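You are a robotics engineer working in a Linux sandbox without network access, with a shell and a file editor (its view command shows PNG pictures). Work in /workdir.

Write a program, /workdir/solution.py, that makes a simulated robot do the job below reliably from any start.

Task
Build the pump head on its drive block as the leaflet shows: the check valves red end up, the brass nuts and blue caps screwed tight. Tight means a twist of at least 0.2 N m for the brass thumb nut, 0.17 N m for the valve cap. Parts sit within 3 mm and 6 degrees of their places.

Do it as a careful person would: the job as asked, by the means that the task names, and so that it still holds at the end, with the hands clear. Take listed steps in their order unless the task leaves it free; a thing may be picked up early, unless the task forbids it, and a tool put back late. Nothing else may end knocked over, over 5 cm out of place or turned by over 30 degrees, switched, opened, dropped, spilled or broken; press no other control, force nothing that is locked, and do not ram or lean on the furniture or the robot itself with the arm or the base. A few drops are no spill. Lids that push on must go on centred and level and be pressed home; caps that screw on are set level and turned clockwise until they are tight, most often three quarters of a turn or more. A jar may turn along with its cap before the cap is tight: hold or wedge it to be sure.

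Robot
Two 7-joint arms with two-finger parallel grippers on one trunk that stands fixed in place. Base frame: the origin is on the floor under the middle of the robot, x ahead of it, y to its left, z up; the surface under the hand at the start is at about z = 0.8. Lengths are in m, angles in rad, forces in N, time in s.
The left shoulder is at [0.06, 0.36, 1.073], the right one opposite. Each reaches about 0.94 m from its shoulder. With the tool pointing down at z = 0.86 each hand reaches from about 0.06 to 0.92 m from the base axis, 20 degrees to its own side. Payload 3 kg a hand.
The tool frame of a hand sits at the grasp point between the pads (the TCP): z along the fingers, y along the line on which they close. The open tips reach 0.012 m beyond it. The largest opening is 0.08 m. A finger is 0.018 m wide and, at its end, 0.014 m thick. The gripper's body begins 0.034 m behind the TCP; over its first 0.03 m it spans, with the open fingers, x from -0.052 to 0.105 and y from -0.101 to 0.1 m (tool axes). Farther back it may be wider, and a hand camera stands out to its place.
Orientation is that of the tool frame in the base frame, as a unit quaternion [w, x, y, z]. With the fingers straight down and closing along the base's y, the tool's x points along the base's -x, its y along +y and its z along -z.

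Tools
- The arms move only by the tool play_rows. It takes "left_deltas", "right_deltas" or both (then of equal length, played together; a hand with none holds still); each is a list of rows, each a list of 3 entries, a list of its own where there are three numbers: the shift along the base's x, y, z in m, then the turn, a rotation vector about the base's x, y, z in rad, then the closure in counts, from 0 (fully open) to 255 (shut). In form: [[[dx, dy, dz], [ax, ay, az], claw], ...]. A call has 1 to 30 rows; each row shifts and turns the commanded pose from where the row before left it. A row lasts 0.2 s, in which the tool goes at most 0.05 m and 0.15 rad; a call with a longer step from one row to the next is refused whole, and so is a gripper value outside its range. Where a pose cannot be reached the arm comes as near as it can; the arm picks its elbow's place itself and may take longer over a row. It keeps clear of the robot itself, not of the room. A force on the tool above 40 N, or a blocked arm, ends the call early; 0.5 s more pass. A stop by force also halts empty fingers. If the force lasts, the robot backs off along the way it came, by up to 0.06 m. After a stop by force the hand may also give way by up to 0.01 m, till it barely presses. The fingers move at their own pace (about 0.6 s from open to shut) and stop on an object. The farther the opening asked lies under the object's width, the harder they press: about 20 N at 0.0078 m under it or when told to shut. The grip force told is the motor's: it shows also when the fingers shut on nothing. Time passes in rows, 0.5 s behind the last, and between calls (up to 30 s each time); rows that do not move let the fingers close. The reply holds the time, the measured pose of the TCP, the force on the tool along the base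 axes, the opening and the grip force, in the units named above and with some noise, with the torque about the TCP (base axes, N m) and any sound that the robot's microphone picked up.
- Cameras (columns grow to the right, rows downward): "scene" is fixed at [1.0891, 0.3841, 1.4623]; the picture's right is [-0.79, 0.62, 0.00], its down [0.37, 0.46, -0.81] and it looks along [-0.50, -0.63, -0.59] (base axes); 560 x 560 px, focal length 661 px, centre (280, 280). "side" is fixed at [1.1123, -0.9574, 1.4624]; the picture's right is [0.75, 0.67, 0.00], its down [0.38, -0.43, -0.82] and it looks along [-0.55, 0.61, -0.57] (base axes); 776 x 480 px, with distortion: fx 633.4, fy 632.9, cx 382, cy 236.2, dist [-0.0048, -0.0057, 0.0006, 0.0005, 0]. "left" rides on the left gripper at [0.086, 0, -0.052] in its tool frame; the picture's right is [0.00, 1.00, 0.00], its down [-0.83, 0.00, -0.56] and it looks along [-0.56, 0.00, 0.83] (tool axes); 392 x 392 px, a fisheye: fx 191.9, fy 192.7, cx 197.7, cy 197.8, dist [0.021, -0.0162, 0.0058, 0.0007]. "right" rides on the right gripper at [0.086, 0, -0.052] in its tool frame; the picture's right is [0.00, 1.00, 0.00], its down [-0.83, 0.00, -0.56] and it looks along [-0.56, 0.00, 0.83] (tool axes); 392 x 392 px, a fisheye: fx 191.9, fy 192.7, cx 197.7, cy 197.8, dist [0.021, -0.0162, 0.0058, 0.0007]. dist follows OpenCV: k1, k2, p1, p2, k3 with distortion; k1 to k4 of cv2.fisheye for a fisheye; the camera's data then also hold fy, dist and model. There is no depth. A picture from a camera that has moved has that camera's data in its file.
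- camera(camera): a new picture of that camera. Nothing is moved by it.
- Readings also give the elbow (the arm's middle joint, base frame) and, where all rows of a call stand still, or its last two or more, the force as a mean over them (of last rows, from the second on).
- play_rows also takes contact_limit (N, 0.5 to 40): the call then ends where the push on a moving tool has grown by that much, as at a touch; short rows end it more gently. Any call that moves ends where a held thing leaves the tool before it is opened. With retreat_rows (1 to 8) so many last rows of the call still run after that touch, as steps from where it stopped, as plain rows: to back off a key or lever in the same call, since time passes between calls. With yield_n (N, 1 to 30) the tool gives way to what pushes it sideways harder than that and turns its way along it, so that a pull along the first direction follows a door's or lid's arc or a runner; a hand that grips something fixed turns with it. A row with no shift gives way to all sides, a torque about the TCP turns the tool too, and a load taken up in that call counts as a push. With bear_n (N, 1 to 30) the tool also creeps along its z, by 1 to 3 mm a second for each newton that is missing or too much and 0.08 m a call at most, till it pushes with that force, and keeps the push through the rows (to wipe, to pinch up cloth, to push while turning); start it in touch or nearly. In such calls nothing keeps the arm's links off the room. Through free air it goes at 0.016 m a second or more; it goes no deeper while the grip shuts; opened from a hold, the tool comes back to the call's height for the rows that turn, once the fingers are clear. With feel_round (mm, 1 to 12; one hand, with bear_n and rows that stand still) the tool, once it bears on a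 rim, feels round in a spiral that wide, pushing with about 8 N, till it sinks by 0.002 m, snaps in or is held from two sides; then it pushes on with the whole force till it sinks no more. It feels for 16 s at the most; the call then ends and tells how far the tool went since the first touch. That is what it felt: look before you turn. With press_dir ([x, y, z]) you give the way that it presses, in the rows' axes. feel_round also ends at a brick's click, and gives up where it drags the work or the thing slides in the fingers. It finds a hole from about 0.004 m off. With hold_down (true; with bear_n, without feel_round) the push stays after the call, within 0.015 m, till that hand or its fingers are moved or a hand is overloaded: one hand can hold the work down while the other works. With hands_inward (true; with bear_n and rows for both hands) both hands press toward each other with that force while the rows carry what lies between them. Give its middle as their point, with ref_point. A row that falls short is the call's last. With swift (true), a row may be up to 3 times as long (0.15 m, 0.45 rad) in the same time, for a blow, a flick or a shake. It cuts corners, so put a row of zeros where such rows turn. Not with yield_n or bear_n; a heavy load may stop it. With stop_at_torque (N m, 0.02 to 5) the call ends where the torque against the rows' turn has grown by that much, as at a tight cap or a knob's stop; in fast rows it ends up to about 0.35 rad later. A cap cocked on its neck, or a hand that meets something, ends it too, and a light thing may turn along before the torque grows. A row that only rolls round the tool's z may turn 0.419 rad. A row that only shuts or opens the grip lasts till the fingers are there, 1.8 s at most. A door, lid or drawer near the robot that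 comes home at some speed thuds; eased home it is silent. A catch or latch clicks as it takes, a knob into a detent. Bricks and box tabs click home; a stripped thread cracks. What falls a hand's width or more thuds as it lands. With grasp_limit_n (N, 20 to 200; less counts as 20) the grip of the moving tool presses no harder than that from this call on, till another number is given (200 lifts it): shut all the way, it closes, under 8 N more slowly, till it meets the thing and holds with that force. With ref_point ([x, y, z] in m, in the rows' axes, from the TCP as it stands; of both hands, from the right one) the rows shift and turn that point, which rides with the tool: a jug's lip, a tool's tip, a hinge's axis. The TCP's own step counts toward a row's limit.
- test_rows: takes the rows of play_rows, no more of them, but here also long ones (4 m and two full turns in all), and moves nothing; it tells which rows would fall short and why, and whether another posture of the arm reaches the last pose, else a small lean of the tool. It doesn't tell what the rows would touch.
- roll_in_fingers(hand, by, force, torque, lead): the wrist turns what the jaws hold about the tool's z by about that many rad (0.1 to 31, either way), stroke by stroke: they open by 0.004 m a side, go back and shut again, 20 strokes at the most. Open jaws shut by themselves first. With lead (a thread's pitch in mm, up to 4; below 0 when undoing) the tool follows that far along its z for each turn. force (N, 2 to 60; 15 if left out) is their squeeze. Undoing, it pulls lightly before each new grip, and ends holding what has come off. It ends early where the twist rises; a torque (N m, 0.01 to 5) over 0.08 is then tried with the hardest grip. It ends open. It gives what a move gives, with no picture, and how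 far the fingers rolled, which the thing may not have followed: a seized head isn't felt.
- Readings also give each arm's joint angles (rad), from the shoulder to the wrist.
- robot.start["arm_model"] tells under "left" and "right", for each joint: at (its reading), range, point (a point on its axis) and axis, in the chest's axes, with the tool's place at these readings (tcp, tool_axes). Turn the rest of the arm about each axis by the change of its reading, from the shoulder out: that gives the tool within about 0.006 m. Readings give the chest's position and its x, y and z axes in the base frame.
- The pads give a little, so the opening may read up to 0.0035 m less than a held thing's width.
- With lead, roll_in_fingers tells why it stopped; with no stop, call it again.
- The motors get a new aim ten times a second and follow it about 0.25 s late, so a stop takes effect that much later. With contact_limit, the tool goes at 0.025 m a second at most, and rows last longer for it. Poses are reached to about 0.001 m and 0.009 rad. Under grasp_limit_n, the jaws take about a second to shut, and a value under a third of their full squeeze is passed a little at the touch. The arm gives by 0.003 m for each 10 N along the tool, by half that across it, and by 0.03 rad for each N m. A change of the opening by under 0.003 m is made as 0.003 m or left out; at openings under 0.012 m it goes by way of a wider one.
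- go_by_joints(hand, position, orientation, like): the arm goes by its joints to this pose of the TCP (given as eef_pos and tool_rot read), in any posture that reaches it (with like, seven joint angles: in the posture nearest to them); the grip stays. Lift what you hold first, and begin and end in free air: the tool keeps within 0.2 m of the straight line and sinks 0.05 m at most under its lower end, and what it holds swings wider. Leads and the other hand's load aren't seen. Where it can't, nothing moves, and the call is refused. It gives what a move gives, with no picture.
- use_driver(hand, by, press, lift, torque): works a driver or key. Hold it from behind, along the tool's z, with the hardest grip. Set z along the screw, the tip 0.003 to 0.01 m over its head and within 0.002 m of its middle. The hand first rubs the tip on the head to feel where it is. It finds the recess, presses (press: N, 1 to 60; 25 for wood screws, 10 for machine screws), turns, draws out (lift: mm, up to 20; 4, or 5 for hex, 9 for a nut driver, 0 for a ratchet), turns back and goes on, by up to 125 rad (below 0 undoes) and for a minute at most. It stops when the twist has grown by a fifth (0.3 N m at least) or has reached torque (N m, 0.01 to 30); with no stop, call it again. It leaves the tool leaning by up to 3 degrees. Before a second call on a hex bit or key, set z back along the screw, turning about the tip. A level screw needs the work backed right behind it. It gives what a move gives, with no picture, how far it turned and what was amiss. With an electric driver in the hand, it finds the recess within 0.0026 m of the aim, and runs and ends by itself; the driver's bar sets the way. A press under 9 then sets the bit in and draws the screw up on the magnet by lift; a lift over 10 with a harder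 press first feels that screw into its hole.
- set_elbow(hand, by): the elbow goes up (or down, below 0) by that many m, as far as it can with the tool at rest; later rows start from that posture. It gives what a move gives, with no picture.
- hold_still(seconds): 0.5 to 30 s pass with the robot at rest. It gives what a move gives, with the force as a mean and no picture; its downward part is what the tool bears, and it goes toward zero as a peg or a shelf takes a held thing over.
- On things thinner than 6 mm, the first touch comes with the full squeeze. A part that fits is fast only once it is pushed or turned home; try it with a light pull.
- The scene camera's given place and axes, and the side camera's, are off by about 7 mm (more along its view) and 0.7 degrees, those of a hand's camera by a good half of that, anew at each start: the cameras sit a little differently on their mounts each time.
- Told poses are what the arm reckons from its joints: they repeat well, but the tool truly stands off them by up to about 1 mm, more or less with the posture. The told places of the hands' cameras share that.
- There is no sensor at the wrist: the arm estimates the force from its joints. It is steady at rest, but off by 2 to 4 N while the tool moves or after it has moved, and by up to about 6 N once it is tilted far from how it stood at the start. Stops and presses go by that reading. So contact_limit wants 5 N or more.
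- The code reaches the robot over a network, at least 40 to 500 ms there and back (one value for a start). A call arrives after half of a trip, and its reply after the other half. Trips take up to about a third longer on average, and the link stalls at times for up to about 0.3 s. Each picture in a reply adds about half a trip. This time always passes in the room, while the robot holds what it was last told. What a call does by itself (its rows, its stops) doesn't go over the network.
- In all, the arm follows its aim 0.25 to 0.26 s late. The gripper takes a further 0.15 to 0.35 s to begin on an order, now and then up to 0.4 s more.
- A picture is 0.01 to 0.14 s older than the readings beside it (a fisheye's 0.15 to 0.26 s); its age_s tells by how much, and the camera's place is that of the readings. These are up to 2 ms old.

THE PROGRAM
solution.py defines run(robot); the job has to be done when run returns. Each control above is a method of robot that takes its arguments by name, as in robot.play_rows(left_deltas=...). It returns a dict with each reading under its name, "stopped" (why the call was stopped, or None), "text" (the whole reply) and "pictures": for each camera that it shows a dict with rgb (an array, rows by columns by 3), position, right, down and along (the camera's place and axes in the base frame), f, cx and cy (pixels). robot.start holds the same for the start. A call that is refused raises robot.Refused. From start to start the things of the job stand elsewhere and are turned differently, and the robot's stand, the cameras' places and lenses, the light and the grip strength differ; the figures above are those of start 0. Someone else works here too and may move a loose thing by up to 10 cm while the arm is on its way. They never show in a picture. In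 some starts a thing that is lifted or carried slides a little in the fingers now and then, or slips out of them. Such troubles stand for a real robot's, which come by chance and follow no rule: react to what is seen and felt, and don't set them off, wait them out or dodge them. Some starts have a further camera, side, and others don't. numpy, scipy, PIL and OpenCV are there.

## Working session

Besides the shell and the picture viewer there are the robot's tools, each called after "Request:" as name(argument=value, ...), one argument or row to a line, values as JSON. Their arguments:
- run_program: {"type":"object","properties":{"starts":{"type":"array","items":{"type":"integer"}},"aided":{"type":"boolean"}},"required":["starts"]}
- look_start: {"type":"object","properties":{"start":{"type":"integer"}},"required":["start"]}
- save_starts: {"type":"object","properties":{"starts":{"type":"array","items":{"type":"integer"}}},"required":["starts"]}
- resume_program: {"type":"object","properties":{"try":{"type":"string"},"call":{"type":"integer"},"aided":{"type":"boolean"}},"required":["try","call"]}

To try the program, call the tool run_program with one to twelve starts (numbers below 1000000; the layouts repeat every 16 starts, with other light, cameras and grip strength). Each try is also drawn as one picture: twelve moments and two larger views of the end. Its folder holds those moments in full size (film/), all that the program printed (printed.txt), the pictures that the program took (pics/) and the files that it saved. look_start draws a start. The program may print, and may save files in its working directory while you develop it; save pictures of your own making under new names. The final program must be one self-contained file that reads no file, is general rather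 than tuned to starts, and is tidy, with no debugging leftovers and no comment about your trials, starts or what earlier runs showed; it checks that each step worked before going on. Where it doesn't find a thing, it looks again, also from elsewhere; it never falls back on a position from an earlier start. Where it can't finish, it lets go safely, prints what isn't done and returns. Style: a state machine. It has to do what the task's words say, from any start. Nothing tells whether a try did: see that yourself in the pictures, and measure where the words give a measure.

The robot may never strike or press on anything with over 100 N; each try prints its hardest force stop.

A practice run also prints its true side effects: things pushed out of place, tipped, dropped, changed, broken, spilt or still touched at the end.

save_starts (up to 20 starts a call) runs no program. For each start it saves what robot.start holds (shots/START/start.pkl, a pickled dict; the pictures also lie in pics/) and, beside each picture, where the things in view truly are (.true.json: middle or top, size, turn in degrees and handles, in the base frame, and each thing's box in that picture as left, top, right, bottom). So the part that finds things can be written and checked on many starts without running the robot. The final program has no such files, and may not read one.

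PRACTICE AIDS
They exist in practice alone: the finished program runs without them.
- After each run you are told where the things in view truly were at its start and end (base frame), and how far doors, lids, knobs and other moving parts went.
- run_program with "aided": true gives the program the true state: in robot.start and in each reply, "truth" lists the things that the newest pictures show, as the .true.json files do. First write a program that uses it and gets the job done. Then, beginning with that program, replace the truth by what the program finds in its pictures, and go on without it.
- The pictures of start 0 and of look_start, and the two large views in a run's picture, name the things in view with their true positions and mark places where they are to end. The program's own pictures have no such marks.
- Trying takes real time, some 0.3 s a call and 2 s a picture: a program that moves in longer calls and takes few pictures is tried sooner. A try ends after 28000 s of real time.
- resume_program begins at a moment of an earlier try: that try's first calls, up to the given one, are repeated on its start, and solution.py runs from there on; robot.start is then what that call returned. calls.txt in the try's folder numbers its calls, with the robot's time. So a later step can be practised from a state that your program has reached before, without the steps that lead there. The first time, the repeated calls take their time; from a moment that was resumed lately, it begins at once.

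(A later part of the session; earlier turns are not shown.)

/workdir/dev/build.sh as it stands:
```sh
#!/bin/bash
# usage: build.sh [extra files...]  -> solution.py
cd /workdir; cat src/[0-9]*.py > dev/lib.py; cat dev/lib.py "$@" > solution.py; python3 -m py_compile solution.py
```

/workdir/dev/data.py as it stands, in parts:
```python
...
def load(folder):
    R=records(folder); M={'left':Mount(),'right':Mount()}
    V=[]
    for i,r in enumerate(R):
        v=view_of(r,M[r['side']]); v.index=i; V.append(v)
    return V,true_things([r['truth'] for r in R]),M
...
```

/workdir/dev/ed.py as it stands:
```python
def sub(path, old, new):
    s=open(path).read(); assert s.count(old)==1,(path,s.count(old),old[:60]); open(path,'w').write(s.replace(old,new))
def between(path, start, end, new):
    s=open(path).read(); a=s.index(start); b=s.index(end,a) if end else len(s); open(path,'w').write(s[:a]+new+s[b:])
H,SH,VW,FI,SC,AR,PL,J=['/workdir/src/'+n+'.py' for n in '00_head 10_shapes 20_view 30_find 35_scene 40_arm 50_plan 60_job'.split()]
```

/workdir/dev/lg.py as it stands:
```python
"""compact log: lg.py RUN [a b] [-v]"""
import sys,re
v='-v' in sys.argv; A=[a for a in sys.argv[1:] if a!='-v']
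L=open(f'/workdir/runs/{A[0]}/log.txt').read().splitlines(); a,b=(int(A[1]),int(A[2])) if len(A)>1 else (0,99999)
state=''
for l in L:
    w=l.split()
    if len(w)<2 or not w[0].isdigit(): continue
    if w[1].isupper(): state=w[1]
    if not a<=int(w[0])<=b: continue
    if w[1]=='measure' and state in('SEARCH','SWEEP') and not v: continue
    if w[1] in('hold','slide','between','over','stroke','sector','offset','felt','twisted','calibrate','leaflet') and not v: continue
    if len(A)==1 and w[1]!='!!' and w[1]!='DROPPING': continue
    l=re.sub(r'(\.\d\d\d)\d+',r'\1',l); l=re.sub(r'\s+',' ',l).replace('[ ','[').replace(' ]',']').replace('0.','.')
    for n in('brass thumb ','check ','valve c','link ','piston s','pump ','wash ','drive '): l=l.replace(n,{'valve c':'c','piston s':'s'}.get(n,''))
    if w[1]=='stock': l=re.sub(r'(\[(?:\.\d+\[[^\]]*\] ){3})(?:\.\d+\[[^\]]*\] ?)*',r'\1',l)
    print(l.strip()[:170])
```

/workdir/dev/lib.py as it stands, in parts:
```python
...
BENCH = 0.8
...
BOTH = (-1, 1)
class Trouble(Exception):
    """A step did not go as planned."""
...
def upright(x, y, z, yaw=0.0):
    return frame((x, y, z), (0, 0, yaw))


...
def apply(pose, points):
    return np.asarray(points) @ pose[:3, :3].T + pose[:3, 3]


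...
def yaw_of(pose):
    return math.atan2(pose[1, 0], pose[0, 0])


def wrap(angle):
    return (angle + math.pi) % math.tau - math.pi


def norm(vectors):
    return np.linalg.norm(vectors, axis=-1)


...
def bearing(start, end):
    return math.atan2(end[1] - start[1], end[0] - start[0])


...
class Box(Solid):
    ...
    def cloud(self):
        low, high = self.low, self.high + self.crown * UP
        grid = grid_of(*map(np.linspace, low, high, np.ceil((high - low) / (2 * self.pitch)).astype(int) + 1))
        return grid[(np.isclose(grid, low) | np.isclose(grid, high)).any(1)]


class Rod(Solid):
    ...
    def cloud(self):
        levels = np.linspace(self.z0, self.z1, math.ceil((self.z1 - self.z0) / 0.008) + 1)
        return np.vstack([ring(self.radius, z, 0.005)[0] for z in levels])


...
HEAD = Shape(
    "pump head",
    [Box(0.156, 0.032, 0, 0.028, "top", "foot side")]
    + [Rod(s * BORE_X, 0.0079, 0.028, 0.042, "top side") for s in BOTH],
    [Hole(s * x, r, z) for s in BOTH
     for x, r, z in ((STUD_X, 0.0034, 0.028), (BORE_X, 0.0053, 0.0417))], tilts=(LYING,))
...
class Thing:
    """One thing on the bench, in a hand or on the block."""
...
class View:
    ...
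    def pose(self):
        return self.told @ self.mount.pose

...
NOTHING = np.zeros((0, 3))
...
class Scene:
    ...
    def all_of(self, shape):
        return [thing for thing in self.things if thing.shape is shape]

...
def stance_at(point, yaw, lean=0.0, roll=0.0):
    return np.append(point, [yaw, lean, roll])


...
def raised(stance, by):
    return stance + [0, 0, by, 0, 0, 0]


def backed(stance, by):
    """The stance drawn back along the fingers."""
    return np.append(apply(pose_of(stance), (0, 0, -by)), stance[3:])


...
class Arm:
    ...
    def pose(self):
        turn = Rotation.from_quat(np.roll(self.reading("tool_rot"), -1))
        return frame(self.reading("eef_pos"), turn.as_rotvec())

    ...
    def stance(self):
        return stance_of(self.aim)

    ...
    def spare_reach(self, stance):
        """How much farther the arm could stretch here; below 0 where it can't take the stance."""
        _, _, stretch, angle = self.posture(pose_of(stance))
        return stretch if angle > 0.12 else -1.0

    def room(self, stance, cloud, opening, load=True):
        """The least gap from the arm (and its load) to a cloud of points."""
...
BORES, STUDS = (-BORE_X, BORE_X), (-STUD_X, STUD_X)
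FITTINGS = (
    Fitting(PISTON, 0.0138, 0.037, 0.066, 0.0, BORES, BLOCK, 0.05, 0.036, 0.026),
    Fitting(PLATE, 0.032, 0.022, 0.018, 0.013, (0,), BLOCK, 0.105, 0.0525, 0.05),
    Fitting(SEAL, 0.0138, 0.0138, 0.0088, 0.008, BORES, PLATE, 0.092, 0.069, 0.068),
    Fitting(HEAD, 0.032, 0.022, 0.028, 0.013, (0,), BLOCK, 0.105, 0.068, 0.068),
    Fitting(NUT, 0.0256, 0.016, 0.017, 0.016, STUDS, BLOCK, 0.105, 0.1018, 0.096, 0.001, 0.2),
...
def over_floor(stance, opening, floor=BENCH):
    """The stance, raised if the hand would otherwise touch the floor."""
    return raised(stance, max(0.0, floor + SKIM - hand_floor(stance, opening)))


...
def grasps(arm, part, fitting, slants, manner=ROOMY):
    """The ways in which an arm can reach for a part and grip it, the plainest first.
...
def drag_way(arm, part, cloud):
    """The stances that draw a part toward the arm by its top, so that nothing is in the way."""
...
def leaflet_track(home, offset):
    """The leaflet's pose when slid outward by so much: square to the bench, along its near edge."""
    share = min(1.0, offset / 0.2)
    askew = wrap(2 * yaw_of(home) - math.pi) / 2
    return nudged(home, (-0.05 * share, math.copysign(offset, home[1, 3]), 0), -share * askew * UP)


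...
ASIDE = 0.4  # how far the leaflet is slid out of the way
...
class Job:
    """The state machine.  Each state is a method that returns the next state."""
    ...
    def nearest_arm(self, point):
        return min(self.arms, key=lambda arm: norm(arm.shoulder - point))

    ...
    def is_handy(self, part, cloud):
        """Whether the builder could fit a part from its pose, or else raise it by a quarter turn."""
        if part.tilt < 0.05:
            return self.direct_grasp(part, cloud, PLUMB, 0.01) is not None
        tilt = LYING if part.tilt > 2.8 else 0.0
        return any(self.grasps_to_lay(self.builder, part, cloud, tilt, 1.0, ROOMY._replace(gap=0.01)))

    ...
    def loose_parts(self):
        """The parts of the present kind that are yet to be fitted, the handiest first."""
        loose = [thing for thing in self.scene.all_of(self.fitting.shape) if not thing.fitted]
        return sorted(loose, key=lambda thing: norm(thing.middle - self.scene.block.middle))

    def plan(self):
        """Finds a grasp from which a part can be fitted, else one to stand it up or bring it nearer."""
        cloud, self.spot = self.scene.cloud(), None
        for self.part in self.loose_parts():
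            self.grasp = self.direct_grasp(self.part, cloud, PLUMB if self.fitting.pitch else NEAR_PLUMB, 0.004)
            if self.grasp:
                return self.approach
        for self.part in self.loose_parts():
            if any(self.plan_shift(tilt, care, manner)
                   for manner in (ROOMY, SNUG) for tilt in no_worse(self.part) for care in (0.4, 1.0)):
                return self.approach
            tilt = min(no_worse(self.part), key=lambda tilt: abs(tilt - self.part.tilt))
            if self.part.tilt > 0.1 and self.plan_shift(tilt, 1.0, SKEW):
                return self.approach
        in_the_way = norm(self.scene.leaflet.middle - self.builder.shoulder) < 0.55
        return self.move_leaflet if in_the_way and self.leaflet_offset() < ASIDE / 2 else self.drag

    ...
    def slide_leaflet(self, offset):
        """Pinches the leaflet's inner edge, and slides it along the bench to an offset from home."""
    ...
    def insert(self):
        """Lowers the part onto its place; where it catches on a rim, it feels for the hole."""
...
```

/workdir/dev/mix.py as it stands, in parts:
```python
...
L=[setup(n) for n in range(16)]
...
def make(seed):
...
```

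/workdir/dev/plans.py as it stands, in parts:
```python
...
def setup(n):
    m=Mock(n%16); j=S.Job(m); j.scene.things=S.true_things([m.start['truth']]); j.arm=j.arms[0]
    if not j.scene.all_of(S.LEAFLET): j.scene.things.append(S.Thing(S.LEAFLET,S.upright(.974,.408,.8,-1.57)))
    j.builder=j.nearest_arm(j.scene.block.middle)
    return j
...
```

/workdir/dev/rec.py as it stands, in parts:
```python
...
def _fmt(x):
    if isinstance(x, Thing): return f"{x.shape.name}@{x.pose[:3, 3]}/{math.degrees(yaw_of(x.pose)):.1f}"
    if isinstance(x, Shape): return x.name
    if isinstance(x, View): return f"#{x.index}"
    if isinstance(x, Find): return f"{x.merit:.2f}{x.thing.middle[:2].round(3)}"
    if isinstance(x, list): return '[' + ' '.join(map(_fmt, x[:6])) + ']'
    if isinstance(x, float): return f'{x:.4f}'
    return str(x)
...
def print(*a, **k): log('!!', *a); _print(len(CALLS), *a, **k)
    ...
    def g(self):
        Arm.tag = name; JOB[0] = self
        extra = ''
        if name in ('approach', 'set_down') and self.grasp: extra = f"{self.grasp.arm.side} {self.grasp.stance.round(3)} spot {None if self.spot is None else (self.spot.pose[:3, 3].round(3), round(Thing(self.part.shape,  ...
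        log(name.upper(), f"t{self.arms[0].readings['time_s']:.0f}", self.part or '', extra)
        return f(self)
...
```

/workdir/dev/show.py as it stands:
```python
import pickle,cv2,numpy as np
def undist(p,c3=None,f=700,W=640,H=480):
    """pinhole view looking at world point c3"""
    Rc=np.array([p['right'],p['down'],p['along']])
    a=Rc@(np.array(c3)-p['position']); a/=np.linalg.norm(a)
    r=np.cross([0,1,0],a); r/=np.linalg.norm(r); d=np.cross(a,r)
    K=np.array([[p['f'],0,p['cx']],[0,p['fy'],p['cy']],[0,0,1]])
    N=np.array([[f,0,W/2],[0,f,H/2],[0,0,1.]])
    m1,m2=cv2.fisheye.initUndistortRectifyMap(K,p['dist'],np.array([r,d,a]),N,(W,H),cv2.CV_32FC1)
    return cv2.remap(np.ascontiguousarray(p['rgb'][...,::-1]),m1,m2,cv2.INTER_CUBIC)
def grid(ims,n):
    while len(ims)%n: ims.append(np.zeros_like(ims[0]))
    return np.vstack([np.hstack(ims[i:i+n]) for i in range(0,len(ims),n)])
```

```bash
cd /workdir; cat > dev/moved.py <<'EOF'
import sys,os; sys.path.insert(0,'/workdir/dev')
from data import *
for f in sorted(glob.glob('/workdir/runs/0*/calls.pkl')):
    run=f.split('/')[-2]
    if run[:3]<'024': continue
    C=pickle.load(open(f,'rb')); prev={}; out=[]
    for i,c in enumerate(C):
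        T=c['reply'].get('truth') or []; cur={}
        for t in T: cur.setdefault(t['name'],[]).append(np.array(t['centre']))
        for nm,P in cur.items():
            if nm in prev and len(prev[nm])==len(P) and not c['held'] and not (i and C[i-1]['held']) and c['tag'] in('approach','survey','calibrate','sweep','pick','inspect'):
                for p in P:
                    d=min(norm(p-q) for q in prev[nm])
                    if d>.03:
                        q=min((q for q in prev[nm]),key=lambda q:-min(norm(q-x) for x in P))
                        if abs(q[2]-p[2])<.004: out.append(f"[{i} {c['tag']} {nm} {q[:2].round(2)}->{p[:2].round(2)} r{min(norm(p[:2]-[.06,s*.36]) for s in BOTH):.2f}]")
            prev[nm]=P
    if out: print(run,*out)
import plans
for n in range(16):
    j=plans.setup(n); b=j.scene.block
    print(n,b.pose[:2,3].round(2),round(math.degrees(yaw_of(b.pose))),'stud r',[round(norm((apply(b.pose,(x,0,0))-j.builder.shoulder)[:2]),3) for x in STUDS],'far',sorted([(round(min(norm((t.middle-a.shoulder)[:2]) for a in j.arms),2),t.shape.name.split()[-1]) for t in j.scene.things if t.shape.name!='leaflet'])[-3:])
EOF
export OMP_NUM_THREADS=1; timeout 570 python dev/moved.py | sed 's/np.float64//g'
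```

```text
026_start13 [189 pick piston seal [0.5 0.2]->[0.44 0.14] r0.44]
026_start14 [176 approach piston seal [ 0.53 -0.01]->[0.48 0.01] r0.55]
026_start3 [199 pick brass thumb nut [ 0.48 -0.13]->[ 0.53 -0.06] r0.56]
026_start4 [190 approach piston seal [ 0.46 -0.17]->[ 0.4  -0.24] r0.36]
026_start8 [142 approach wash plate [ 0.64 -0.49]->[ 0.56 -0.52] r0.53]
028_start33 [146 approach brass thumb nut [ 0.61 -0.04]->[0.64 0.02] r0.68]
028_start43 [263 approach wash plate [ 0.8 -0.2]->[ 0.75 -0.23] r0.70] [435 sweep leaflet [ 0.42 -0.42]->[ 0.43 -0.47] r0.39]
028_start45 [128 approach piston [0.53 0.05]->[0.51 0.14] r0.50]
029_start50 [742 approach valve cap [ 0.82 -0.13]->[ 0.76 -0.17] r0.72]
029_start62 [241 approach piston seal [ 0.43 -0.02]->[ 0.37 -0.07] r0.42]
033_start67 [343 pick piston seal [0.56 0.22]->[0.65 0.23] r0.60]
033_start68 [172 pick wash plate [ 0.82 -0.32]->[ 0.77 -0.24] r0.72]
033_start69 [203 approach piston seal [0.55 0.08]->[0.6  0.11] r0.60]
033_start72 [1007 pick valve cap [0.78 0.07]->[0.7  0.04] r0.72]
033_start73 [273 pick piston seal [0.85 0.14]->[0.8  0.13] r0.78]
0 [ 0.62 -0.28] 94 stud r [(0.564), (0.574)] far [((0.73), 'plate'), ((0.76), 'valve'), ((0.79), 'cap')]
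1 [ 0.66 -0.3 ] -67 stud r [(0.592), (0.632)] far [((0.87), 'cap'), ((0.88), 'seal'), ((0.9), 'seal')]
2 [ 0.66 -0.31] 89 stud r [(0.601), (0.615)] far [((0.77), 'seal'), ((0.79), 'cap'), ((0.89), 'plate')]
3 [ 0.65 -0.19] 108 stud r [(0.623), (0.617)] far [((0.84), 'valve'), ((0.88), 'plate'), ((0.89), 'seal')]
4 [ 0.56 -0.26] -91 stud r [(0.523), (0.495)] far [((0.74), 'seal'), ((0.76), 'plate'), ((0.79), 'nut')]
5 [ 0.67 -0.13] 90 stud r [(0.631), (0.679)] far [((0.8), 'nut'), ((0.82), 'cap'), ((0.85), 'capillary')]
6 [0.72 0.13] -90 stud r [(0.683), (0.727)] far [((0.78), 'piston'), ((0.82), 'cap'), ((0.82), 'seal')]
7 [ 0.73 -0.25] -166 stud r [(0.744), (0.608)] far [((0.75), 'nut'), ((0.77), 'capillary'), ((0.89), 'valve')]
8 [ 0.59 -0.17] 53 stud r [(0.505), (0.619)] far [((0.78), 'cap'), ((0.78), 'seal'), ((0.85), 'nut')]
9 [ 0.71 -0.22] -116 stud r [(0.71), (0.628)] far [((0.82), 'seal'), ((0.88), 'nut'), ((0.88), 'valve')]
10 [ 0.69 -0.2 ] 176 stud r [(0.712), (0.583)] far [((0.74), 'plate'), ((0.76), 'seal'), ((0.81), 'cap')]
11 [ 0.54 -0.11] 4 stud r [(0.483), (0.608)] far [((0.8), 'seal'), ((0.81), 'head'), ((0.88), 'capillary')]
12 [ 0.68 -0.17] -65 stud r [(0.641), (0.659)] far [((0.83), 'plate'), ((0.84), 'cap'), ((0.88), 'cap')]
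13 [ 0.6  -0.09] 142 stud r [(0.637), (0.579)] far [((0.69), 'seal'), ((0.79), 'cap'), ((0.83), 'cap')]
14 [ 0.68 -0.24] 105 stud r [(0.642), (0.631)] far [((0.78), 'cap'), ((0.81), 'cap'), ((0.84), 'valve')]
15 [ 0.79 -0.38] -26 stud r [(0.67), (0.793)] far [((0.84), 'cap'), ((0.86), 'nut'), ((0.91), 'cap')]
```

```bash
cd /workdir; cat > dev/r1.py <<'EOF'
import sys; sys.path.insert(0,'/workdir/dev')
from mix import *
j=setup(0); arm=j.arms[0]
for lean in (0,.35,.58,.7,.8,.9,1.0,1.1,1.2,1.3):
    out=[]
    for lift in (0,.07):
        r=.7
        def st(r): return S.over_floor(S.backed(S.stance_at((.06+r,.36,.819),0,lean),S.PAD),.027)
        while arm.spare_reach(S.raised(st(r),lift))>.003: r+=.001
        out.append(round(r,3))
    print(lean,out,st(r)[2].round(4))
for seed,shape in ((54,S.VALVE),(57,S.LINK),(74,S.CAP),(77,S.VALVE),(2,S.HEAD),(76,S.HEAD)):
    j=make(seed); L=j.scene.leaflet
    if seed!=54: L.pose=S.leaflet_track(L.pose,min(S.ASIDE,S.OUTERMOST-abs(L.pose[1,3])))
    p=max(j.scene.all_of(shape),key=lambda t:min(S.norm((t.middle-a.shoulder)[:2]) for a in j.arms)); arm=j.nearest_arm(p.middle)
    f=[f for f in S.FITTINGS if f.shape is shape][0]
    G=list(S.grasps(arm,p,f,S.SLANTS,S.SNUG))
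    best=max(G,key=lambda g:arm.spare_reach(g.stance))
    print(seed,shape.name,S.norm((p.middle-arm.shoulder)[:2]).round(3),len(G),round(arm.spare_reach(best.stance),4),best.stance.round(2),'room',round(arm.room(best.stance,j.scene.cloud(),best.opening,False),4), 'yaw',round(S.yaw_of(p.pose),2))
EOF
export OMP_NUM_THREADS=1; timeout 570 python dev/r1.py | sed 's/np.float64//g'
```

```text
0 [0.804, 0.804] 0.826
0.35 [0.868, 0.873] 0.8256
0.58 [0.897, 0.906] 0.8249
0.7 [0.7, 0.7] 0.8244
0.8 [0.7, 0.7] 0.8239
0.9 [0.7, 0.7] 0.8234
1.0 [0.7, 0.7] 0.8228
1.1 [0.7, 0.7] 0.8286
1.2 [0.7, 0.7] 0.8349
1.3 [0.7, 0.7] 0.8408
54 check valve 0.903 7800 0.018 [ 0.91  0.09  0.82 -0.27  0.9   0.  ] room -0.0545 yaw 1.3
57 link capillary 0.903 16900 0.0419 [ 0.91 -0.2   0.82  0.34  0.9  -0.12] room -0.0549 yaw 0.34
74 valve cap 0.911 7800 0.0097 [ 0.92 -0.08  0.82  0.13  0.9   0.12] room -0.0407 yaw 0.39
77 check valve 0.915 7800 0.0072 [ 0.92 -0.07  0.82  0.46  0.9  -0.12] room -0.0143 yaw 1.77
2 pump head 0.885 650 -0.0029 [ 0.93 -0.23  0.82 -1.07  0.9   0.24] room -0.0045 yaw 2.07
76 pump head 0.881 650 0.0022 [ 0.93 -0.45  0.82  1.12  0.9  -0.24] room -0.0045 yaw -2.02
```

```bash
cd /workdir; python - <<'EOF'
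import sys; sys.path.insert(0,'dev')
from ed import *
sub(J,'''                return self.approach
        for self.part in self.loose_parts():
            if any(''','''                return self.approach
        at_ease = Thing(self.fitting.shape, upright(0.6, self.builder.shoulder[1], BENCH))
        if not self.is_handy(at_ease, NOTHING):
            raise Trouble("the hand has no room at the block")
        for self.part in self.loose_parts():
            if any(''')
EOF
dev/build.sh dev/rec.py; head -30 dev/f7.py; echo ----; cat dev/f9.py | head -30; echo ---; cat dev/blind.py | head -40; echo; cat dev/e_far.py | head -40
```

```text
"""collects the search and examine moments of runs into dev/falls/*.pkl"""
import sys,os; sys.path.insert(0,'/workdir/dev')
from data import *
os.makedirs('/workdir/dev/falls',exist_ok=True)
BY={s.name:s for s in SHAPES.values()}
for f in sorted(g for p in sys.argv[1:] for g in glob.glob(f'/workdir/runs/{p}*/moments.pkl')):
    run=f.split('/')[-2]; S,_=pickle.load(open(f,'rb'))
    R=[r for g in sorted(glob.glob(f[:-11]+'rec*.pkl'),key=lambda g:int(g.split('rec')[-1][:-4])) for r in pickle.load(open(g,'rb'))]
    seen=set(); out=[]; pickle.dump([R[i] for i in S[0]['views']],open(f'/workdir/dev/falls/{run}.first','wb'))
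    for s in S:
        if s['tag'] not in('search','examine') or not s['views']: continue
        V=[R[i] for i in s['views']]; known=[Thing(BY[n],p) for n,p,*_ in s['things']]
        for name in s['astray']:
            shape=BY[name]
            if sum(t.shape is shape for t in known)>=STOCK.get(shape,1): continue
            T={tuple(np.round(t['centre'],2)):t for r in V for t in r['truth'] or [] if SHAPES.get(t['name']) is shape}
            T=[t for t in T.values() if within(s['area'],np.array(t['centre'])) and all(norm(k.middle-t['centre'])>.012 for k in known if k.shape is shape)]
            if not T: continue
            key=(s['tag'],name,tuple(np.round(T[0]['centre'],2)))
            if key in seen: continue
            seen.add(key)
            pickle.dump(dict(run=run,views=V,shape=name,truth=T,**{k:s[k] for k in('call','tag','area','things')}),open(f"/workdir/dev/falls/{run[:3]}_{run[9:]}_{s['call']:04d}_{s['tag'][0]}_{name.split()[-1]}.pkl",'wb'))
            if s['tag']=='search': out.append(f"{name.split()[-1]}:{T[0]['tilt']}/{(T[0]['foot_top_z'][0]-.8)*1e3:.0f}")
    print(run,*out,flush=True)
----
"""shows the two best views of fall cases, with the best find drawn"""
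import sys; sys.path.insert(0,'/workdir/dev')
from f8 import *
ims=[]
for pat in sys.argv[1:]:
    f=[f for f in sorted(glob.glob('/workdir/dev/falls/*.pkl')) if re.search(pat,f)][0]
    c,shape,V,sc=load_case(f); p=np.array(c['truth'][0]['centre']); got=[]; lib.note=lambda k,*a: got.extend(a[1]) if k=='stock' else None
    T=Thing(shape,upright(*(p-shape.middle))); B=best_views(T,V,[])[:3]
    if os.environ.get('FIND'): sc.take_stock(V,around(p,.06))
    got=[g.thing for g in got if norm(g.thing.middle-p)<.04 and (is_good(c,g.thing) or os.environ.get('FIND')=='any')][:1]
    for g in got: W=best_views(g,V,[]); print(pat,'edges',[round(support(g,[v]),2) for v in W],'paint',round(paint_share(g,W,[]),2) if shape.colour else '')
    for v in B[:2]:
        half=int(np.clip(192*shape.radius*1.3/norm(v.eye-p),30,110)); im=cv2.resize(crop(v,got,p,half,4),(330,330),interpolation=cv2.INTER_AREA)
        cv2.putText(im,os.path.basename(f)[4:-4],(3,14),0,.45,(0,255,255),1); ims.append(im)
while len(ims)%4: ims.append(ims[0]*0)
cv2.imwrite('/workdir/v/a.png',np.vstack([np.hstack(ims[i:i+4]) for i in range(0,len(ims),4)]))
---
"""mock run of the motion logic: vision always agrees"""
import sys,os,time,io,contextlib,importlib.util,numpy as np
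sys.path.insert(0,'/workdir/dev'); from mock import Mock
os.makedirs('/tmp/mock',exist_ok=True); os.chdir('/tmp/mock')
spec=importlib.util.spec_from_file_location('sol','/workdir/solution.py'); S=importlib.util.module_from_spec(spec); spec.loader.exec_module(S)
S.fit=lambda *a,**k:None; S.support=S.rating=lambda *a,**k:1.0; S.Job.check_hold=lambda s,v:s.arm.hold; S.save_rec=lambda:None
S.Scene.measure=lambda *a,**k:True; S.Scene.calibrate=lambda *a,**k:True; S.Scene.take_stock=S.Scene.check_stock=lambda *a,**k:None
S.find_leaflet=lambda v,a:S.JOB[0].scene.leaflet
S.note=lambda k,*a: S.log('  ',k,*a) if k=='sector' else None
for n in map(int,sys.argv[1:]):
    m=Mock(n); m.job=lambda:S.JOB[0]; t=time.time(); out=io.StringIO()
    def landmarks(s,views):
        s.things=S.true_things([m.start['truth']])
        if not s.all_of(S.LEAFLET): s.things.append(S.Thing(S.LEAFLET,S.upright(.974,.408,.8,-1.57)))
    S.Scene.find_landmarks=landmarks
    with contextlib.redirect_stdout(out):
        try: S.run(m)
        except TimeoutError: print('TIMEOUT')
    L=out.getvalue().splitlines()
    print(n,'calls',m.calls,'sim',round(m.r['time_s']),'cpu',round(time.time()-t,1),'pics',len(S.REC),'setdowns',sum('SET_DOWN' in l for l in S.LOG),'sectors',[round(float(l.split()[3])-float(l.split()[2]),1) for l in S.LOG if 'sector' in l])
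    for l in L[:7]: print('    ',l[:170],flush=True)
    open(f'/tmp/mock/log{n}.txt','w').write('\n'.join(S.LOG))
    S.REC.clear(); S.CALLS.clear(); S.LOG.clear()


def _run(robot):
    j = Job(robot); JOB[0] = j
    j.scene.things = true_things([robot.start['truth']])
    L = j.scene.all_of(LEAFLET)[0]; lc = L.cloud()
    arm = j.arm = j.arms[1]
    for a in j.arms:
        a.rise(max(0.0, HIGH - a.stance[2])); j.park(a)
    best = None
    for f in FITTINGS:
        for p in j.scene.all_of(f.shape):
            r = norm((p.middle - arm.shoulder)[:2])
            if p.middle[1] < -0.05 and (best is None or r > best[0]): best = r, f, p
    r, f, p = best
    out = bearing(arm.shoulder, p.middle); lean = 0.7 if r < 0.9 else 0.9
    st = stance_at(apply(p.pose, (0, 0, f.grip - PAD)), out, lean); st[:3] -= PAD * pose_of(st)[:3, 2]
    st = over_bench(arm, st, f.width + PLAY)
    arm.open_to(f.width + PLAY + 0.01)
    arm.travel(raised(st, 0.2), j.scene.cloud())
    def tell(tag):
        e = np.array(arm.reading('elbow'))
        print(tag, 'z', arm.pose[2, 3].round(3), 'miss', ((arm.pose - arm.aim)[:3, 3] * 1e3).round(1), 'elb', e, 'mod', arm.posture(arm.pose)[1].round(3), 'dist %.0f' % (norm(lc - e).min() * 1e3), 'q', np.round(arm.reading('joint angles'), 2))
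    def truth(name):
        rep = robot.camera(camera='side' if 'side' in robot.start['pictures'] else 'scene')
        return [(t['centre'], t['yaw'], t['tilt']) for t in rep['truth'] if t['name'] == name]
    tell('top')
    print(arm.call('set_elbow', hand='right', by=0.2)['text'][:150]); tell('up')
    for h in (0.14, 0.1, 0.08, 0.06, 0.05, 0.04, 0.03, 0.025, 0.02, 0.015, 0.01, 0.005, 0.0):
        stop = arm.play(arm.line_to(raised(st, h), 0.005) + [raised(st, h)] * 3)
        if h <= 0.04 or stop or h == .1: tell(f'h{h} {(stop or "")[:60]}')
        if stop or arm.pose[2, 3] - arm.aim[2, 3] > 0.003: break
    arm.play(arm.line_to(raised(st, 0.2), 0.01))
    arm.open_to(0)
    # is the holder loose?
    H = j.scene.all_of(PISTON_HOLDER)[0]
    e = H.pose[:3, 0] * np.sign(H.pose[1, 0])
    a = stance_at(H.pose[:3, 3] + e * 0.115 + 0.018 * UP, bearing((0, 0), e) + math.pi / 2 + math.pi * 0)
    a[3] = a[3] if abs(wrap(a[3] - arm.easy_yaw(a[:3]))) < 1.6 else a[3] + math.pi
    print('holder', truth('piston holder'))
    if arm.try_travel(a, j.scene.cloud()):
```

```bash
cd /workdir; cat > dev/e_drag.py <<'EOF'


_choose = Job.choose
_stage = [0]
def choose(self):
    _stage[0] += 1
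    if _stage[0] == 1:
        self.fitting, self.x = FITTINGS[3], 0
        self.part = self.scene.all_of(HEAD)[0]
        return self.drag
    if _stage[0] == 2:
        print('head now', self.scene.all_of(HEAD))
        self.slide_leaflet(ASIDE)
        return self.abandon
    return _choose(self)
Job.choose = choose
EOF
dev/build.sh dev/rec.py dev/e_drag.py; export OMP_NUM_THREADS=1; timeout 500 python dev/plans.py 11 3 15 1
```

```text
0 head now [<sol.Thing object at 0x7f895edd4050>]Traceback (most recent call last):
  File "/workdir/dev/plans.py", line 32, in <module>
    j=setup(n); t0=time.time(); out=plan_all(j)
                                    ~~~~~~~~^^^
  File "/workdir/dev/plans.py", line 14, in plan_all
    j.part=None; j.choose(); t=time.time(); st=j.plan(); t=time.time()-t; g=j.grasp; p=j.part
                 ~~~~~~~~^^
  File "/workdir/solution.py", line 2575, in choose
    self.slide_leaflet(ASIDE)
    ~~~~~~~~~~~~~~~~~~^^^^^^^
  File "/workdir/solution.py", line 2195, in slide_leaflet
    self.use(self.nearest_arm(leaflet.middle))
    ~~~~~~~~^^^^^^^^^^^^^^^^^^^^^^^^^^^^^^^^^^
  File "/workdir/solution.py", line 1825, in use
    self.park(self.arm)
    ~~~~~~~~~^^^^^^^^^^
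  File "/workdir/solution.py", line 1830, in park
    arm.travel(stance_at((0.46, side, HIGH + 0.04), math.pi), self.scene.cloud())
    ~~~~~~~~~~^^^^^^^^^^^^^^^^^^^^^^^^^^^^^^^^^^^^^^^^^^^^^^^^^^^^^^^^^^^^^^^^^^^
  File "/workdir/solution.py", line 1382, in travel
    if not self.try_travel(goal, cloud):
           ~~~~~~~~~~~~~~~^^^^^^^^^^^^^
  File "/workdir/solution.py", line 1350, in try_travel
    if not self.go_toward(goal, cloud):
           ~~~~~~~~~~~~~~^^^^^^^^^^^^^
  File "/workdir/solution.py", line 1338, in go_toward
    self.glide(stretch)
    ~~~~~~~~~~^^^^^^^^^
  File "/workdir/solution.py", line 1280, in glide
    stop = self.play(stances + stances[-1:] * 2)
  File "/workdir/solution.py", line 1270, in play
    reply = self.call("play_rows", **self.rows(batch), **options)
  File "/workdir/solution.py", line 2467, in _rec_call
    reply = _call(self, control, **arguments)
  File "/workdir/solution.py", line 1150, in call
    reply = getattr(self.robot, control)(**arguments)
  File "/workdir/dev/mock.py", line 22, in play_rows
    j=s.job(); s.r[h+'_gripper_force']=0
TypeError: 'NoneType' object is not callable
```

Request:
run_program(
  starts=[91],
  aided=true,
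)

```text
start 91: the program ran to its end; ended at 2171 s after 1576 calls; force stops 0; side effects: none; picture: runs/034_start91/film.png
truly, at the start (base frame, m): pump drive block middle [0.544, -0.11, 0.852], turned 4.0 degrees; wash plate middle [0.803, -0.198, 0.809], turned 156.0 degrees; pump head middle [0.834, -0.11, 0.821], turned -179.0 degrees; piston middle [0.62, 0.033, 0.839], turned 97.0 degrees; piston seal middle [0.684, 0.203, 0.804], turned 6.0 degrees; check valve middle [0.73, -0.102, 0.812], turned -147.0 degrees; piston middle [0.615, 0.078, 0.839], turned 97.0 degrees; piston seal middle [0.793, -0.04, 0.804], turned 47.0 degrees; check valve middle [0.741, 0.033, 0.812], turned 109.0 degrees; link capillary middle [0.877, -0.037, 0.823], turned -42.0 degrees; brass thumb nut middle [0.641, -0.228, 0.808], turned 105.0 degrees; valve cap middle [0.69, -0.113, 0.813], turned -33.0 degrees; brass thumb nut middle [0.67, -0.341, 0.808], turned 17.0 degrees; valve cap middle [0.482, 0.104, 0.813], turned -8.0 degrees; piston holder middle [0.611, 0.108, 0.81], turned 97.0 degrees; check valve holder middle [0.7, 0.01, 0.807], turned 90.0 degrees
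truly, at the end (base frame, m): pump drive block middle [0.542, -0.112, 0.852], turned 2.0 degrees; wash plate middle [0.542, -0.112, 0.859], turned -177.0 degrees; pump head middle [0.542, -0.112, 0.889], turned -178.0 degrees; piston middle [0.517, -0.113, 0.859], turned 77.0 degrees; piston seal middle [0.567, -0.111, 0.872], turned -36.0 degrees; check valve middle [0.517, -0.113, 0.908], turned -130.0 degrees; piston middle [0.567, -0.111, 0.859], turned 80.0 degrees; piston seal middle [0.517, -0.113, 0.872], turned -56.0 degrees; check valve middle [0.567, -0.111, 0.908], turned 22.0 degrees; link capillary middle [0.542, -0.112, 0.945], turned 3.0 degrees; brass thumb nut middle [0.474, -0.114, 0.904], turned 86.0 degrees; valve cap middle [0.517, -0.113, 0.917], turned -26.0 degrees; brass thumb nut middle [0.61, -0.109, 0.904], turned -57.0 degrees; valve cap middle [0.567, -0.111, 0.917], turned -74.0 degrees; leaflet middle [0.416, -0.416, 0.933], turned 90.0 degrees
86 drag: the pump head cannot be drawn nearer
101 head now [<<run_path>.Thing object at 0x7f8fca7d71d0>]
108 choose: the leaflet cannot be slid along
1085 pick: the valve cap is not between the fingers
1359 all parts are fitted
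```

```bash
cd /workdir; dev/build.sh dev/rec.py; ls runs | tail -3; timeout 100 python dev/lg.py 034_start91 1060 1110 | cut -c1-170; export OMP_NUM_THREADS=1; timeout 400 python dev/plans.py 11 3 15 1
```

```text
033_start76
033_start79
034_start91
1065 INSPECT t1673 cap@[.517 -.113 .903]/47.4
1073 measure block [-.3 -.2 -.4] merit .72 [#197 #198 #199] <true [-.5 .2 -.1] z.8 yaw2 tilt0>
1073 seated .787 [.000 -.000 .000] [#197 #198 #199] <true [-.1 .5 .1] z.904 yaw-26 tilt0>
1073 PLAN t1685 cap@[.482 .104 .8]/-.0
1073 APPROACH t1685 cap@[.482 .104 .8]/-.0 right [.482 .104 .824 4.712 . .] spot None
1079 measure cap [-.4 -.1 .1] merit .52 [#200 #201 #202] <true [-69.9 2.9 -.1] z.8 yaw-9 tilt0>
1079 PICK t1696 cap@[.481 .104 .8]/.0
1085 !! pick: the cap is not between the fingers
1085 RECOVER t1704 cap@[.481 .104 .8]/.0
1086 SEARCH t1706 cap@[.481 .104 .8]/.0
1097 stock cap [.75[.412 .124] .60[.412 .124] .41[.41 .122] ] <true [-69.9 2.9 -.] z.8 yaw-9 tilt0>
1097 EXAMINE t1720 cap@[.411 .124 .8]/-.0
1109 stock cap [.71[.412 .124] .57[.412 .124] .38[.413 .124] ] <true [.1 .7 -.] z.8 yaw-9 tilt0>
1109 PLAN t1753 cap@[.412 .124 .8]/.0
1109 APPROACH t1753 cap@[.412 .124 .8]/.0 right [.412 .124 .824 -1.309 . .] spot None
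11 4s seal(0.79,-0.04,r0.80) direct l0.20; seal(0.68,0.20,r0.64) l l0.00->(0.52,0.24); head(0.83,-0.11,r0.81) r l0.35->(0.80,-0.16); valve(0.74,0.03,r0.76) direct l-0.20; capillary(0.88,-0.04,r0.88) 3s l l0.48->(0.76,-0.04)
3 8s LEAFLET for plate(0.93,-0.28,r0.88) 5s [ 0.46 -0.17  0.92  0.63 -0.95 -1.03]; plate(0.93,-0.28,r0.88) r l0.48->(0.80,-0.36); seal(0.89,-0.02,r0.89) r l0.58->(0.72,0.00); seal(0.73,0.18,r0.69) l l0.00->(0.70,0.06); nut(0.86,-0.19,r0.82) r l-0.20->(0.80,-0.18); valve(0.85,0.06,r0.84) l l-0.20->(0.74,0.00); capillary(0.67,0.14,r0.65) r l0.00->(0.68,0.08); BACK [ 0.41 -0.57  0.92  0.63 -0.95 -1.03]
15 32s seal(0.49,-0.22,r0.45) direct l-0.20; seal(0.80,0.08,r0.79) l l0.00->(0.72,0.02); LEAFLET for nut(0.90,-0.53,r0.86) 27s [ 0.45 -0.28  0.92  0.65 -0.95 -1.03]; nut(0.90,-0.53,r0.86) r l0.35->(0.80,-0.52); valve(0.74,0.10,r0.72) direct l-0.20; cap(0.88,-0.18,r0.84) r l-0.20->(0.80,-0.18); cap(0.92,-0.06,r0.91) r l0.80->(0.78,-0.10); BACK [ 0.41 -0.68  0.92  0.63 -0.95 -1.03]
1 27s seal(0.90,0.04,r0.90) 13s l l0.70->(0.72,0.02); LEAFLET for seal(0.93,-0.23,r0.88) 13s [ 0.47 -0.21  0.92  0.61 -0.95 -1.03]; seal(0.93,-0.23,r0.88) r l0.48->(0.82,-0.30); cap(0.90,0.14,r0.87) l l0.48->(0.74,0.00); BACK [ 0.41 -0.61  0.92  0.63 -0.95 -1.03]
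```

View /workdir/runs/034_start91/film.png

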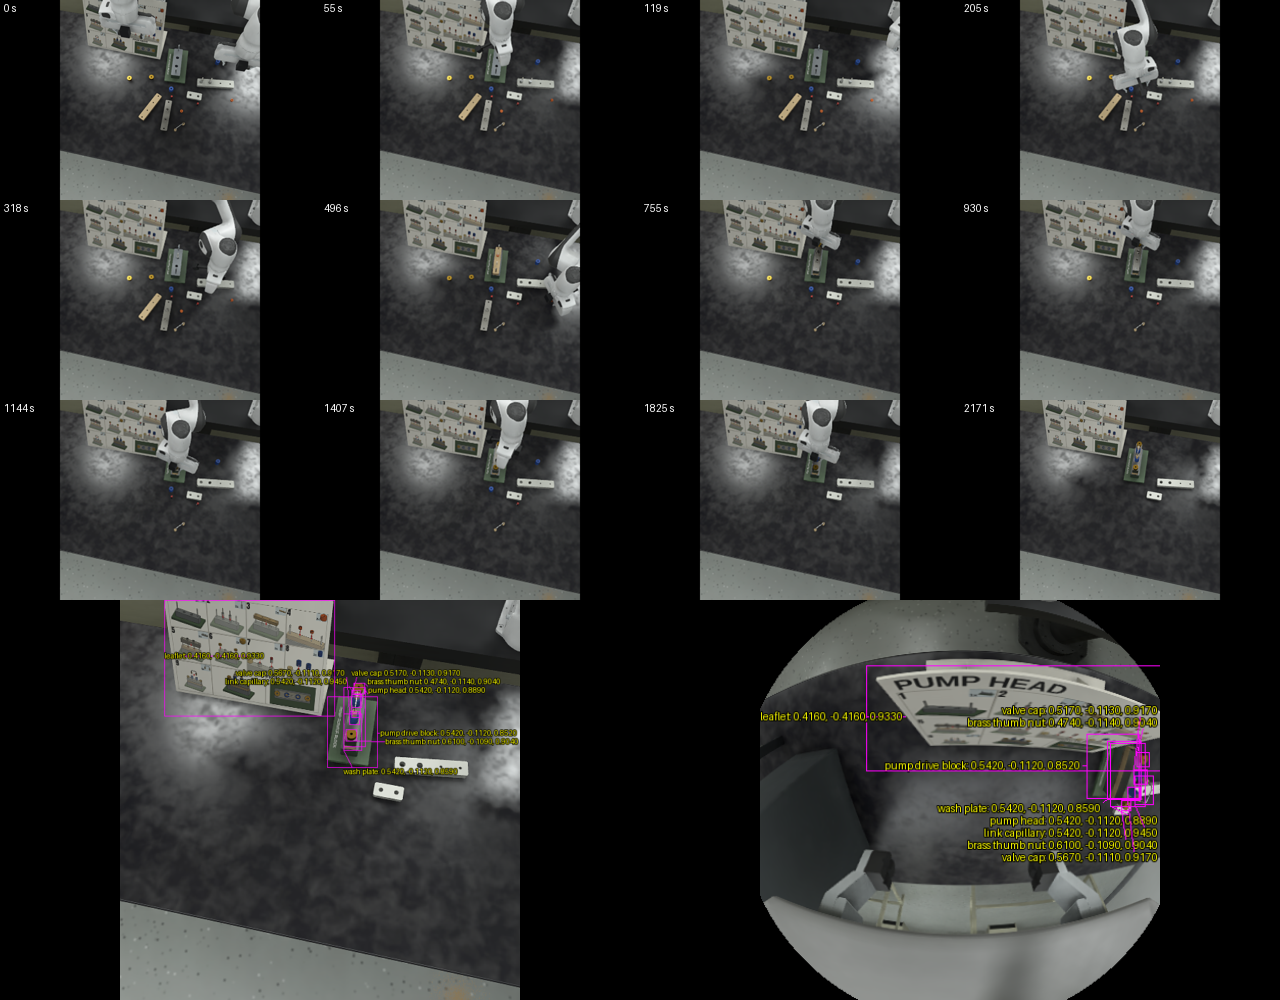

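```bash
cd /workdir; cat > dev/r2.py <<'EOF'
import sys; sys.path.insert(0,'/workdir/dev')
from mix import *
for n in range(16):
    j=setup(n); p=j.scene.all_of(S.HEAD)[0]; arm=j.nearest_arm(p.middle)
    try: w=S.drag_way(arm,p,j.scene.cloud(p)); r=f'ok {S.norm((w[-1]-w[0])[:3]):.2f} lean {w[0][4]:.2f}'
    except S.Trouble: r='no'
    print(n,round(S.norm((p.middle-arm.shoulder)[:2]),2),round(math.degrees(S.wrap(2*(S.yaw_of(p.pose)-S.bearing(arm.shoulder,p.middle)))/2)),r)
for seed in (2,5,37,50,63,76):
    j=make(seed); L=j.scene.leaflet; L.pose=S.leaflet_track(L.pose,min(S.ASIDE,S.OUTERMOST-abs(L.pose[1,3])))
    p=j.scene.all_of(S.HEAD)[0]; arm=j.nearest_arm(p.middle)
    try: w=S.drag_way(arm,p,j.scene.cloud(p)); r=f'ok {S.norm((w[-1]-w[0])[:3]):.2f} lean {w[0][4]:.2f}'
    except S.Trouble: r='no'
    print('mix',seed,round(S.norm((p.middle-arm.shoulder)[:2]),2),round(math.degrees(S.wrap(2*(S.yaw_of(p.pose)-S.bearing(arm.shoulder,p.middle)))/2)),r)
EOF
export OMP_NUM_THREADS=1; timeout 570 python dev/r2.py | sed 's/np.float64//g'; grep -l "DRAG" runs/*/log.txt
```

```text
0 0.55 18 no
1 0.58 84 no
2 0.61 -41 no
3 0.58 65 no
4 0.63 41 ok 0.09 lean 0.30
5 0.55 -68 no
6 0.54 67 ok 0.09 lean 0.30
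7 0.63 68 ok 0.05 lean 0.30
8 0.77 -67 ok 0.09 lean 0.30
9 0.63 -79 no
10 0.62 81 ok 0.05 lean 0.30
11 0.81 -17 no
12 0.58 29 no
13 0.61 -89 ok 0.09 lean 0.30
14 0.6 -63 no
15 0.56 78 no
mix 2 0.89 -69 ok 0.09 lean 0.55
mix 5 0.9 58 ok 0.09 lean 0.75
mix 37 0.89 -62 ok 0.09 lean 0.65
mix 50 0.9 71 ok 0.09 lean 0.60
mix 63 0.91 0 no
mix 76 0.88 69 ok 0.09 lean 0.50
runs/025_start2/log.txt
runs/027_start26/log.txt
runs/028_start43/log.txt
runs/029_start50/log.txt
runs/033_start66/log.txt
runs/033_start67/log.txt
runs/034_start91/log.txt
```

```bash
cd /workdir; cat > dev/e_drag.py <<'EOF'


_choose = Job.choose
_stage = [0]
def choose(self):
    _stage[0] += 1
    if _stage[0] == 1:
        self.fitting, self.x = FITTINGS[3], 0
        self.part = self.scene.all_of(HEAD)[0]
        return self.drag
    if _stage[0] == 2:
        print('head now', _fmt(self.scene.all_of(HEAD)))
        return self.move_leaflet
    return _choose(self)
Job.choose = choose
def plan(self):
    self.tries = 99
    return self.choose
Job.plan = plan
EOF
dev/build.sh dev/rec.py dev/e_drag.py
```

```text
(no output)
```

Request:
run_program(
  starts=[88],
  aided=true,
)

```text
start 88: the program ran to its end; ended at 368 s after 229 calls; force stops 0; side effects: none; picture: runs/035_start88/film.png
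truly, at the start (base frame, m): pump drive block middle [0.586, -0.167, 0.852], turned 53.0 degrees; wash plate middle [0.643, -0.487, 0.809], turned -42.0 degrees; pump head middle [0.816, -0.226, 0.821], turned 123.0 degrees; piston middle [0.588, 0.044, 0.839], turned 93.0 degrees; piston seal middle [0.592, -0.022, 0.804], turned 15.0 degrees; check valve middle [0.69, 0.146, 0.812], turned -27.0 degrees; piston middle [0.586, 0.089, 0.839], turned 93.0 degrees; piston seal middle [0.801, -0.102, 0.804], turned 163.0 degrees; check valve middle [0.459, 0.141, 0.812], turned 156.0 degrees; link capillary middle [0.67, 0.226, 0.823], turned -52.0 degrees; brass thumb nut middle [0.76, -0.039, 0.808], turned -146.0 degrees; valve cap middle [0.718, -0.103, 0.813], turned -85.0 degrees; brass thumb nut middle [0.84, -0.024, 0.808], turned -119.0 degrees; valve cap middle [0.782, 0.074, 0.813], turned 51.0 degrees; piston holder middle [0.584, 0.119, 0.81], turned 93.0 degrees; leaflet middle [0.365, -0.398, 0.933], turned 89.0 degrees
truly, at the end (base frame, m): pump drive block middle [0.586, -0.167, 0.852], turned 53.0 degrees; wash plate middle [0.643, -0.487, 0.809], turned -42.0 degrees; pump head middle [0.736, -0.24, 0.821], turned 121.0 degrees; piston middle [0.588, 0.044, 0.839], turned 93.0 degrees; piston seal middle [0.592, -0.022, 0.804], turned 15.0 degrees; check valve middle [0.69, 0.146, 0.812], turned -27.0 degrees; piston middle [0.586, 0.089, 0.839], turned 93.0 degrees; piston seal middle [0.801, -0.102, 0.804], turned 163.0 degrees; check valve middle [0.459, 0.141, 0.812], turned 156.0 degrees; link capillary middle [0.67, 0.226, 0.823], turned -52.0 degrees; brass thumb nut middle [0.76, -0.039, 0.808], turned -146.0 degrees; valve cap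 middle [0.718, -0.103, 0.813], turned -85.0 degrees; brass thumb nut middle [0.84, -0.024, 0.808], turned -119.0 degrees; valve cap middle [0.782, 0.074, 0.813], turned 51.0 degrees; leaflet middle [0.362, -0.398, 0.933], turned 89.0 degrees
119 head now [pump head@[ 0.7359 -0.2397  0.8   ]/120.4]
164 not done: a piston is not fitted; a piston is not fitted; a wash plate is not fitted; a piston seal is not fitted; a piston seal is not fitted; a pump head is not fitted; a brass thumb nut is not fitted; a brass thumb nut is not fitted; a check valve is not fitted; a check valve is not fitted; a valve cap is not fitted; a valve cap is not fitted; a link capillary is not fitted
```

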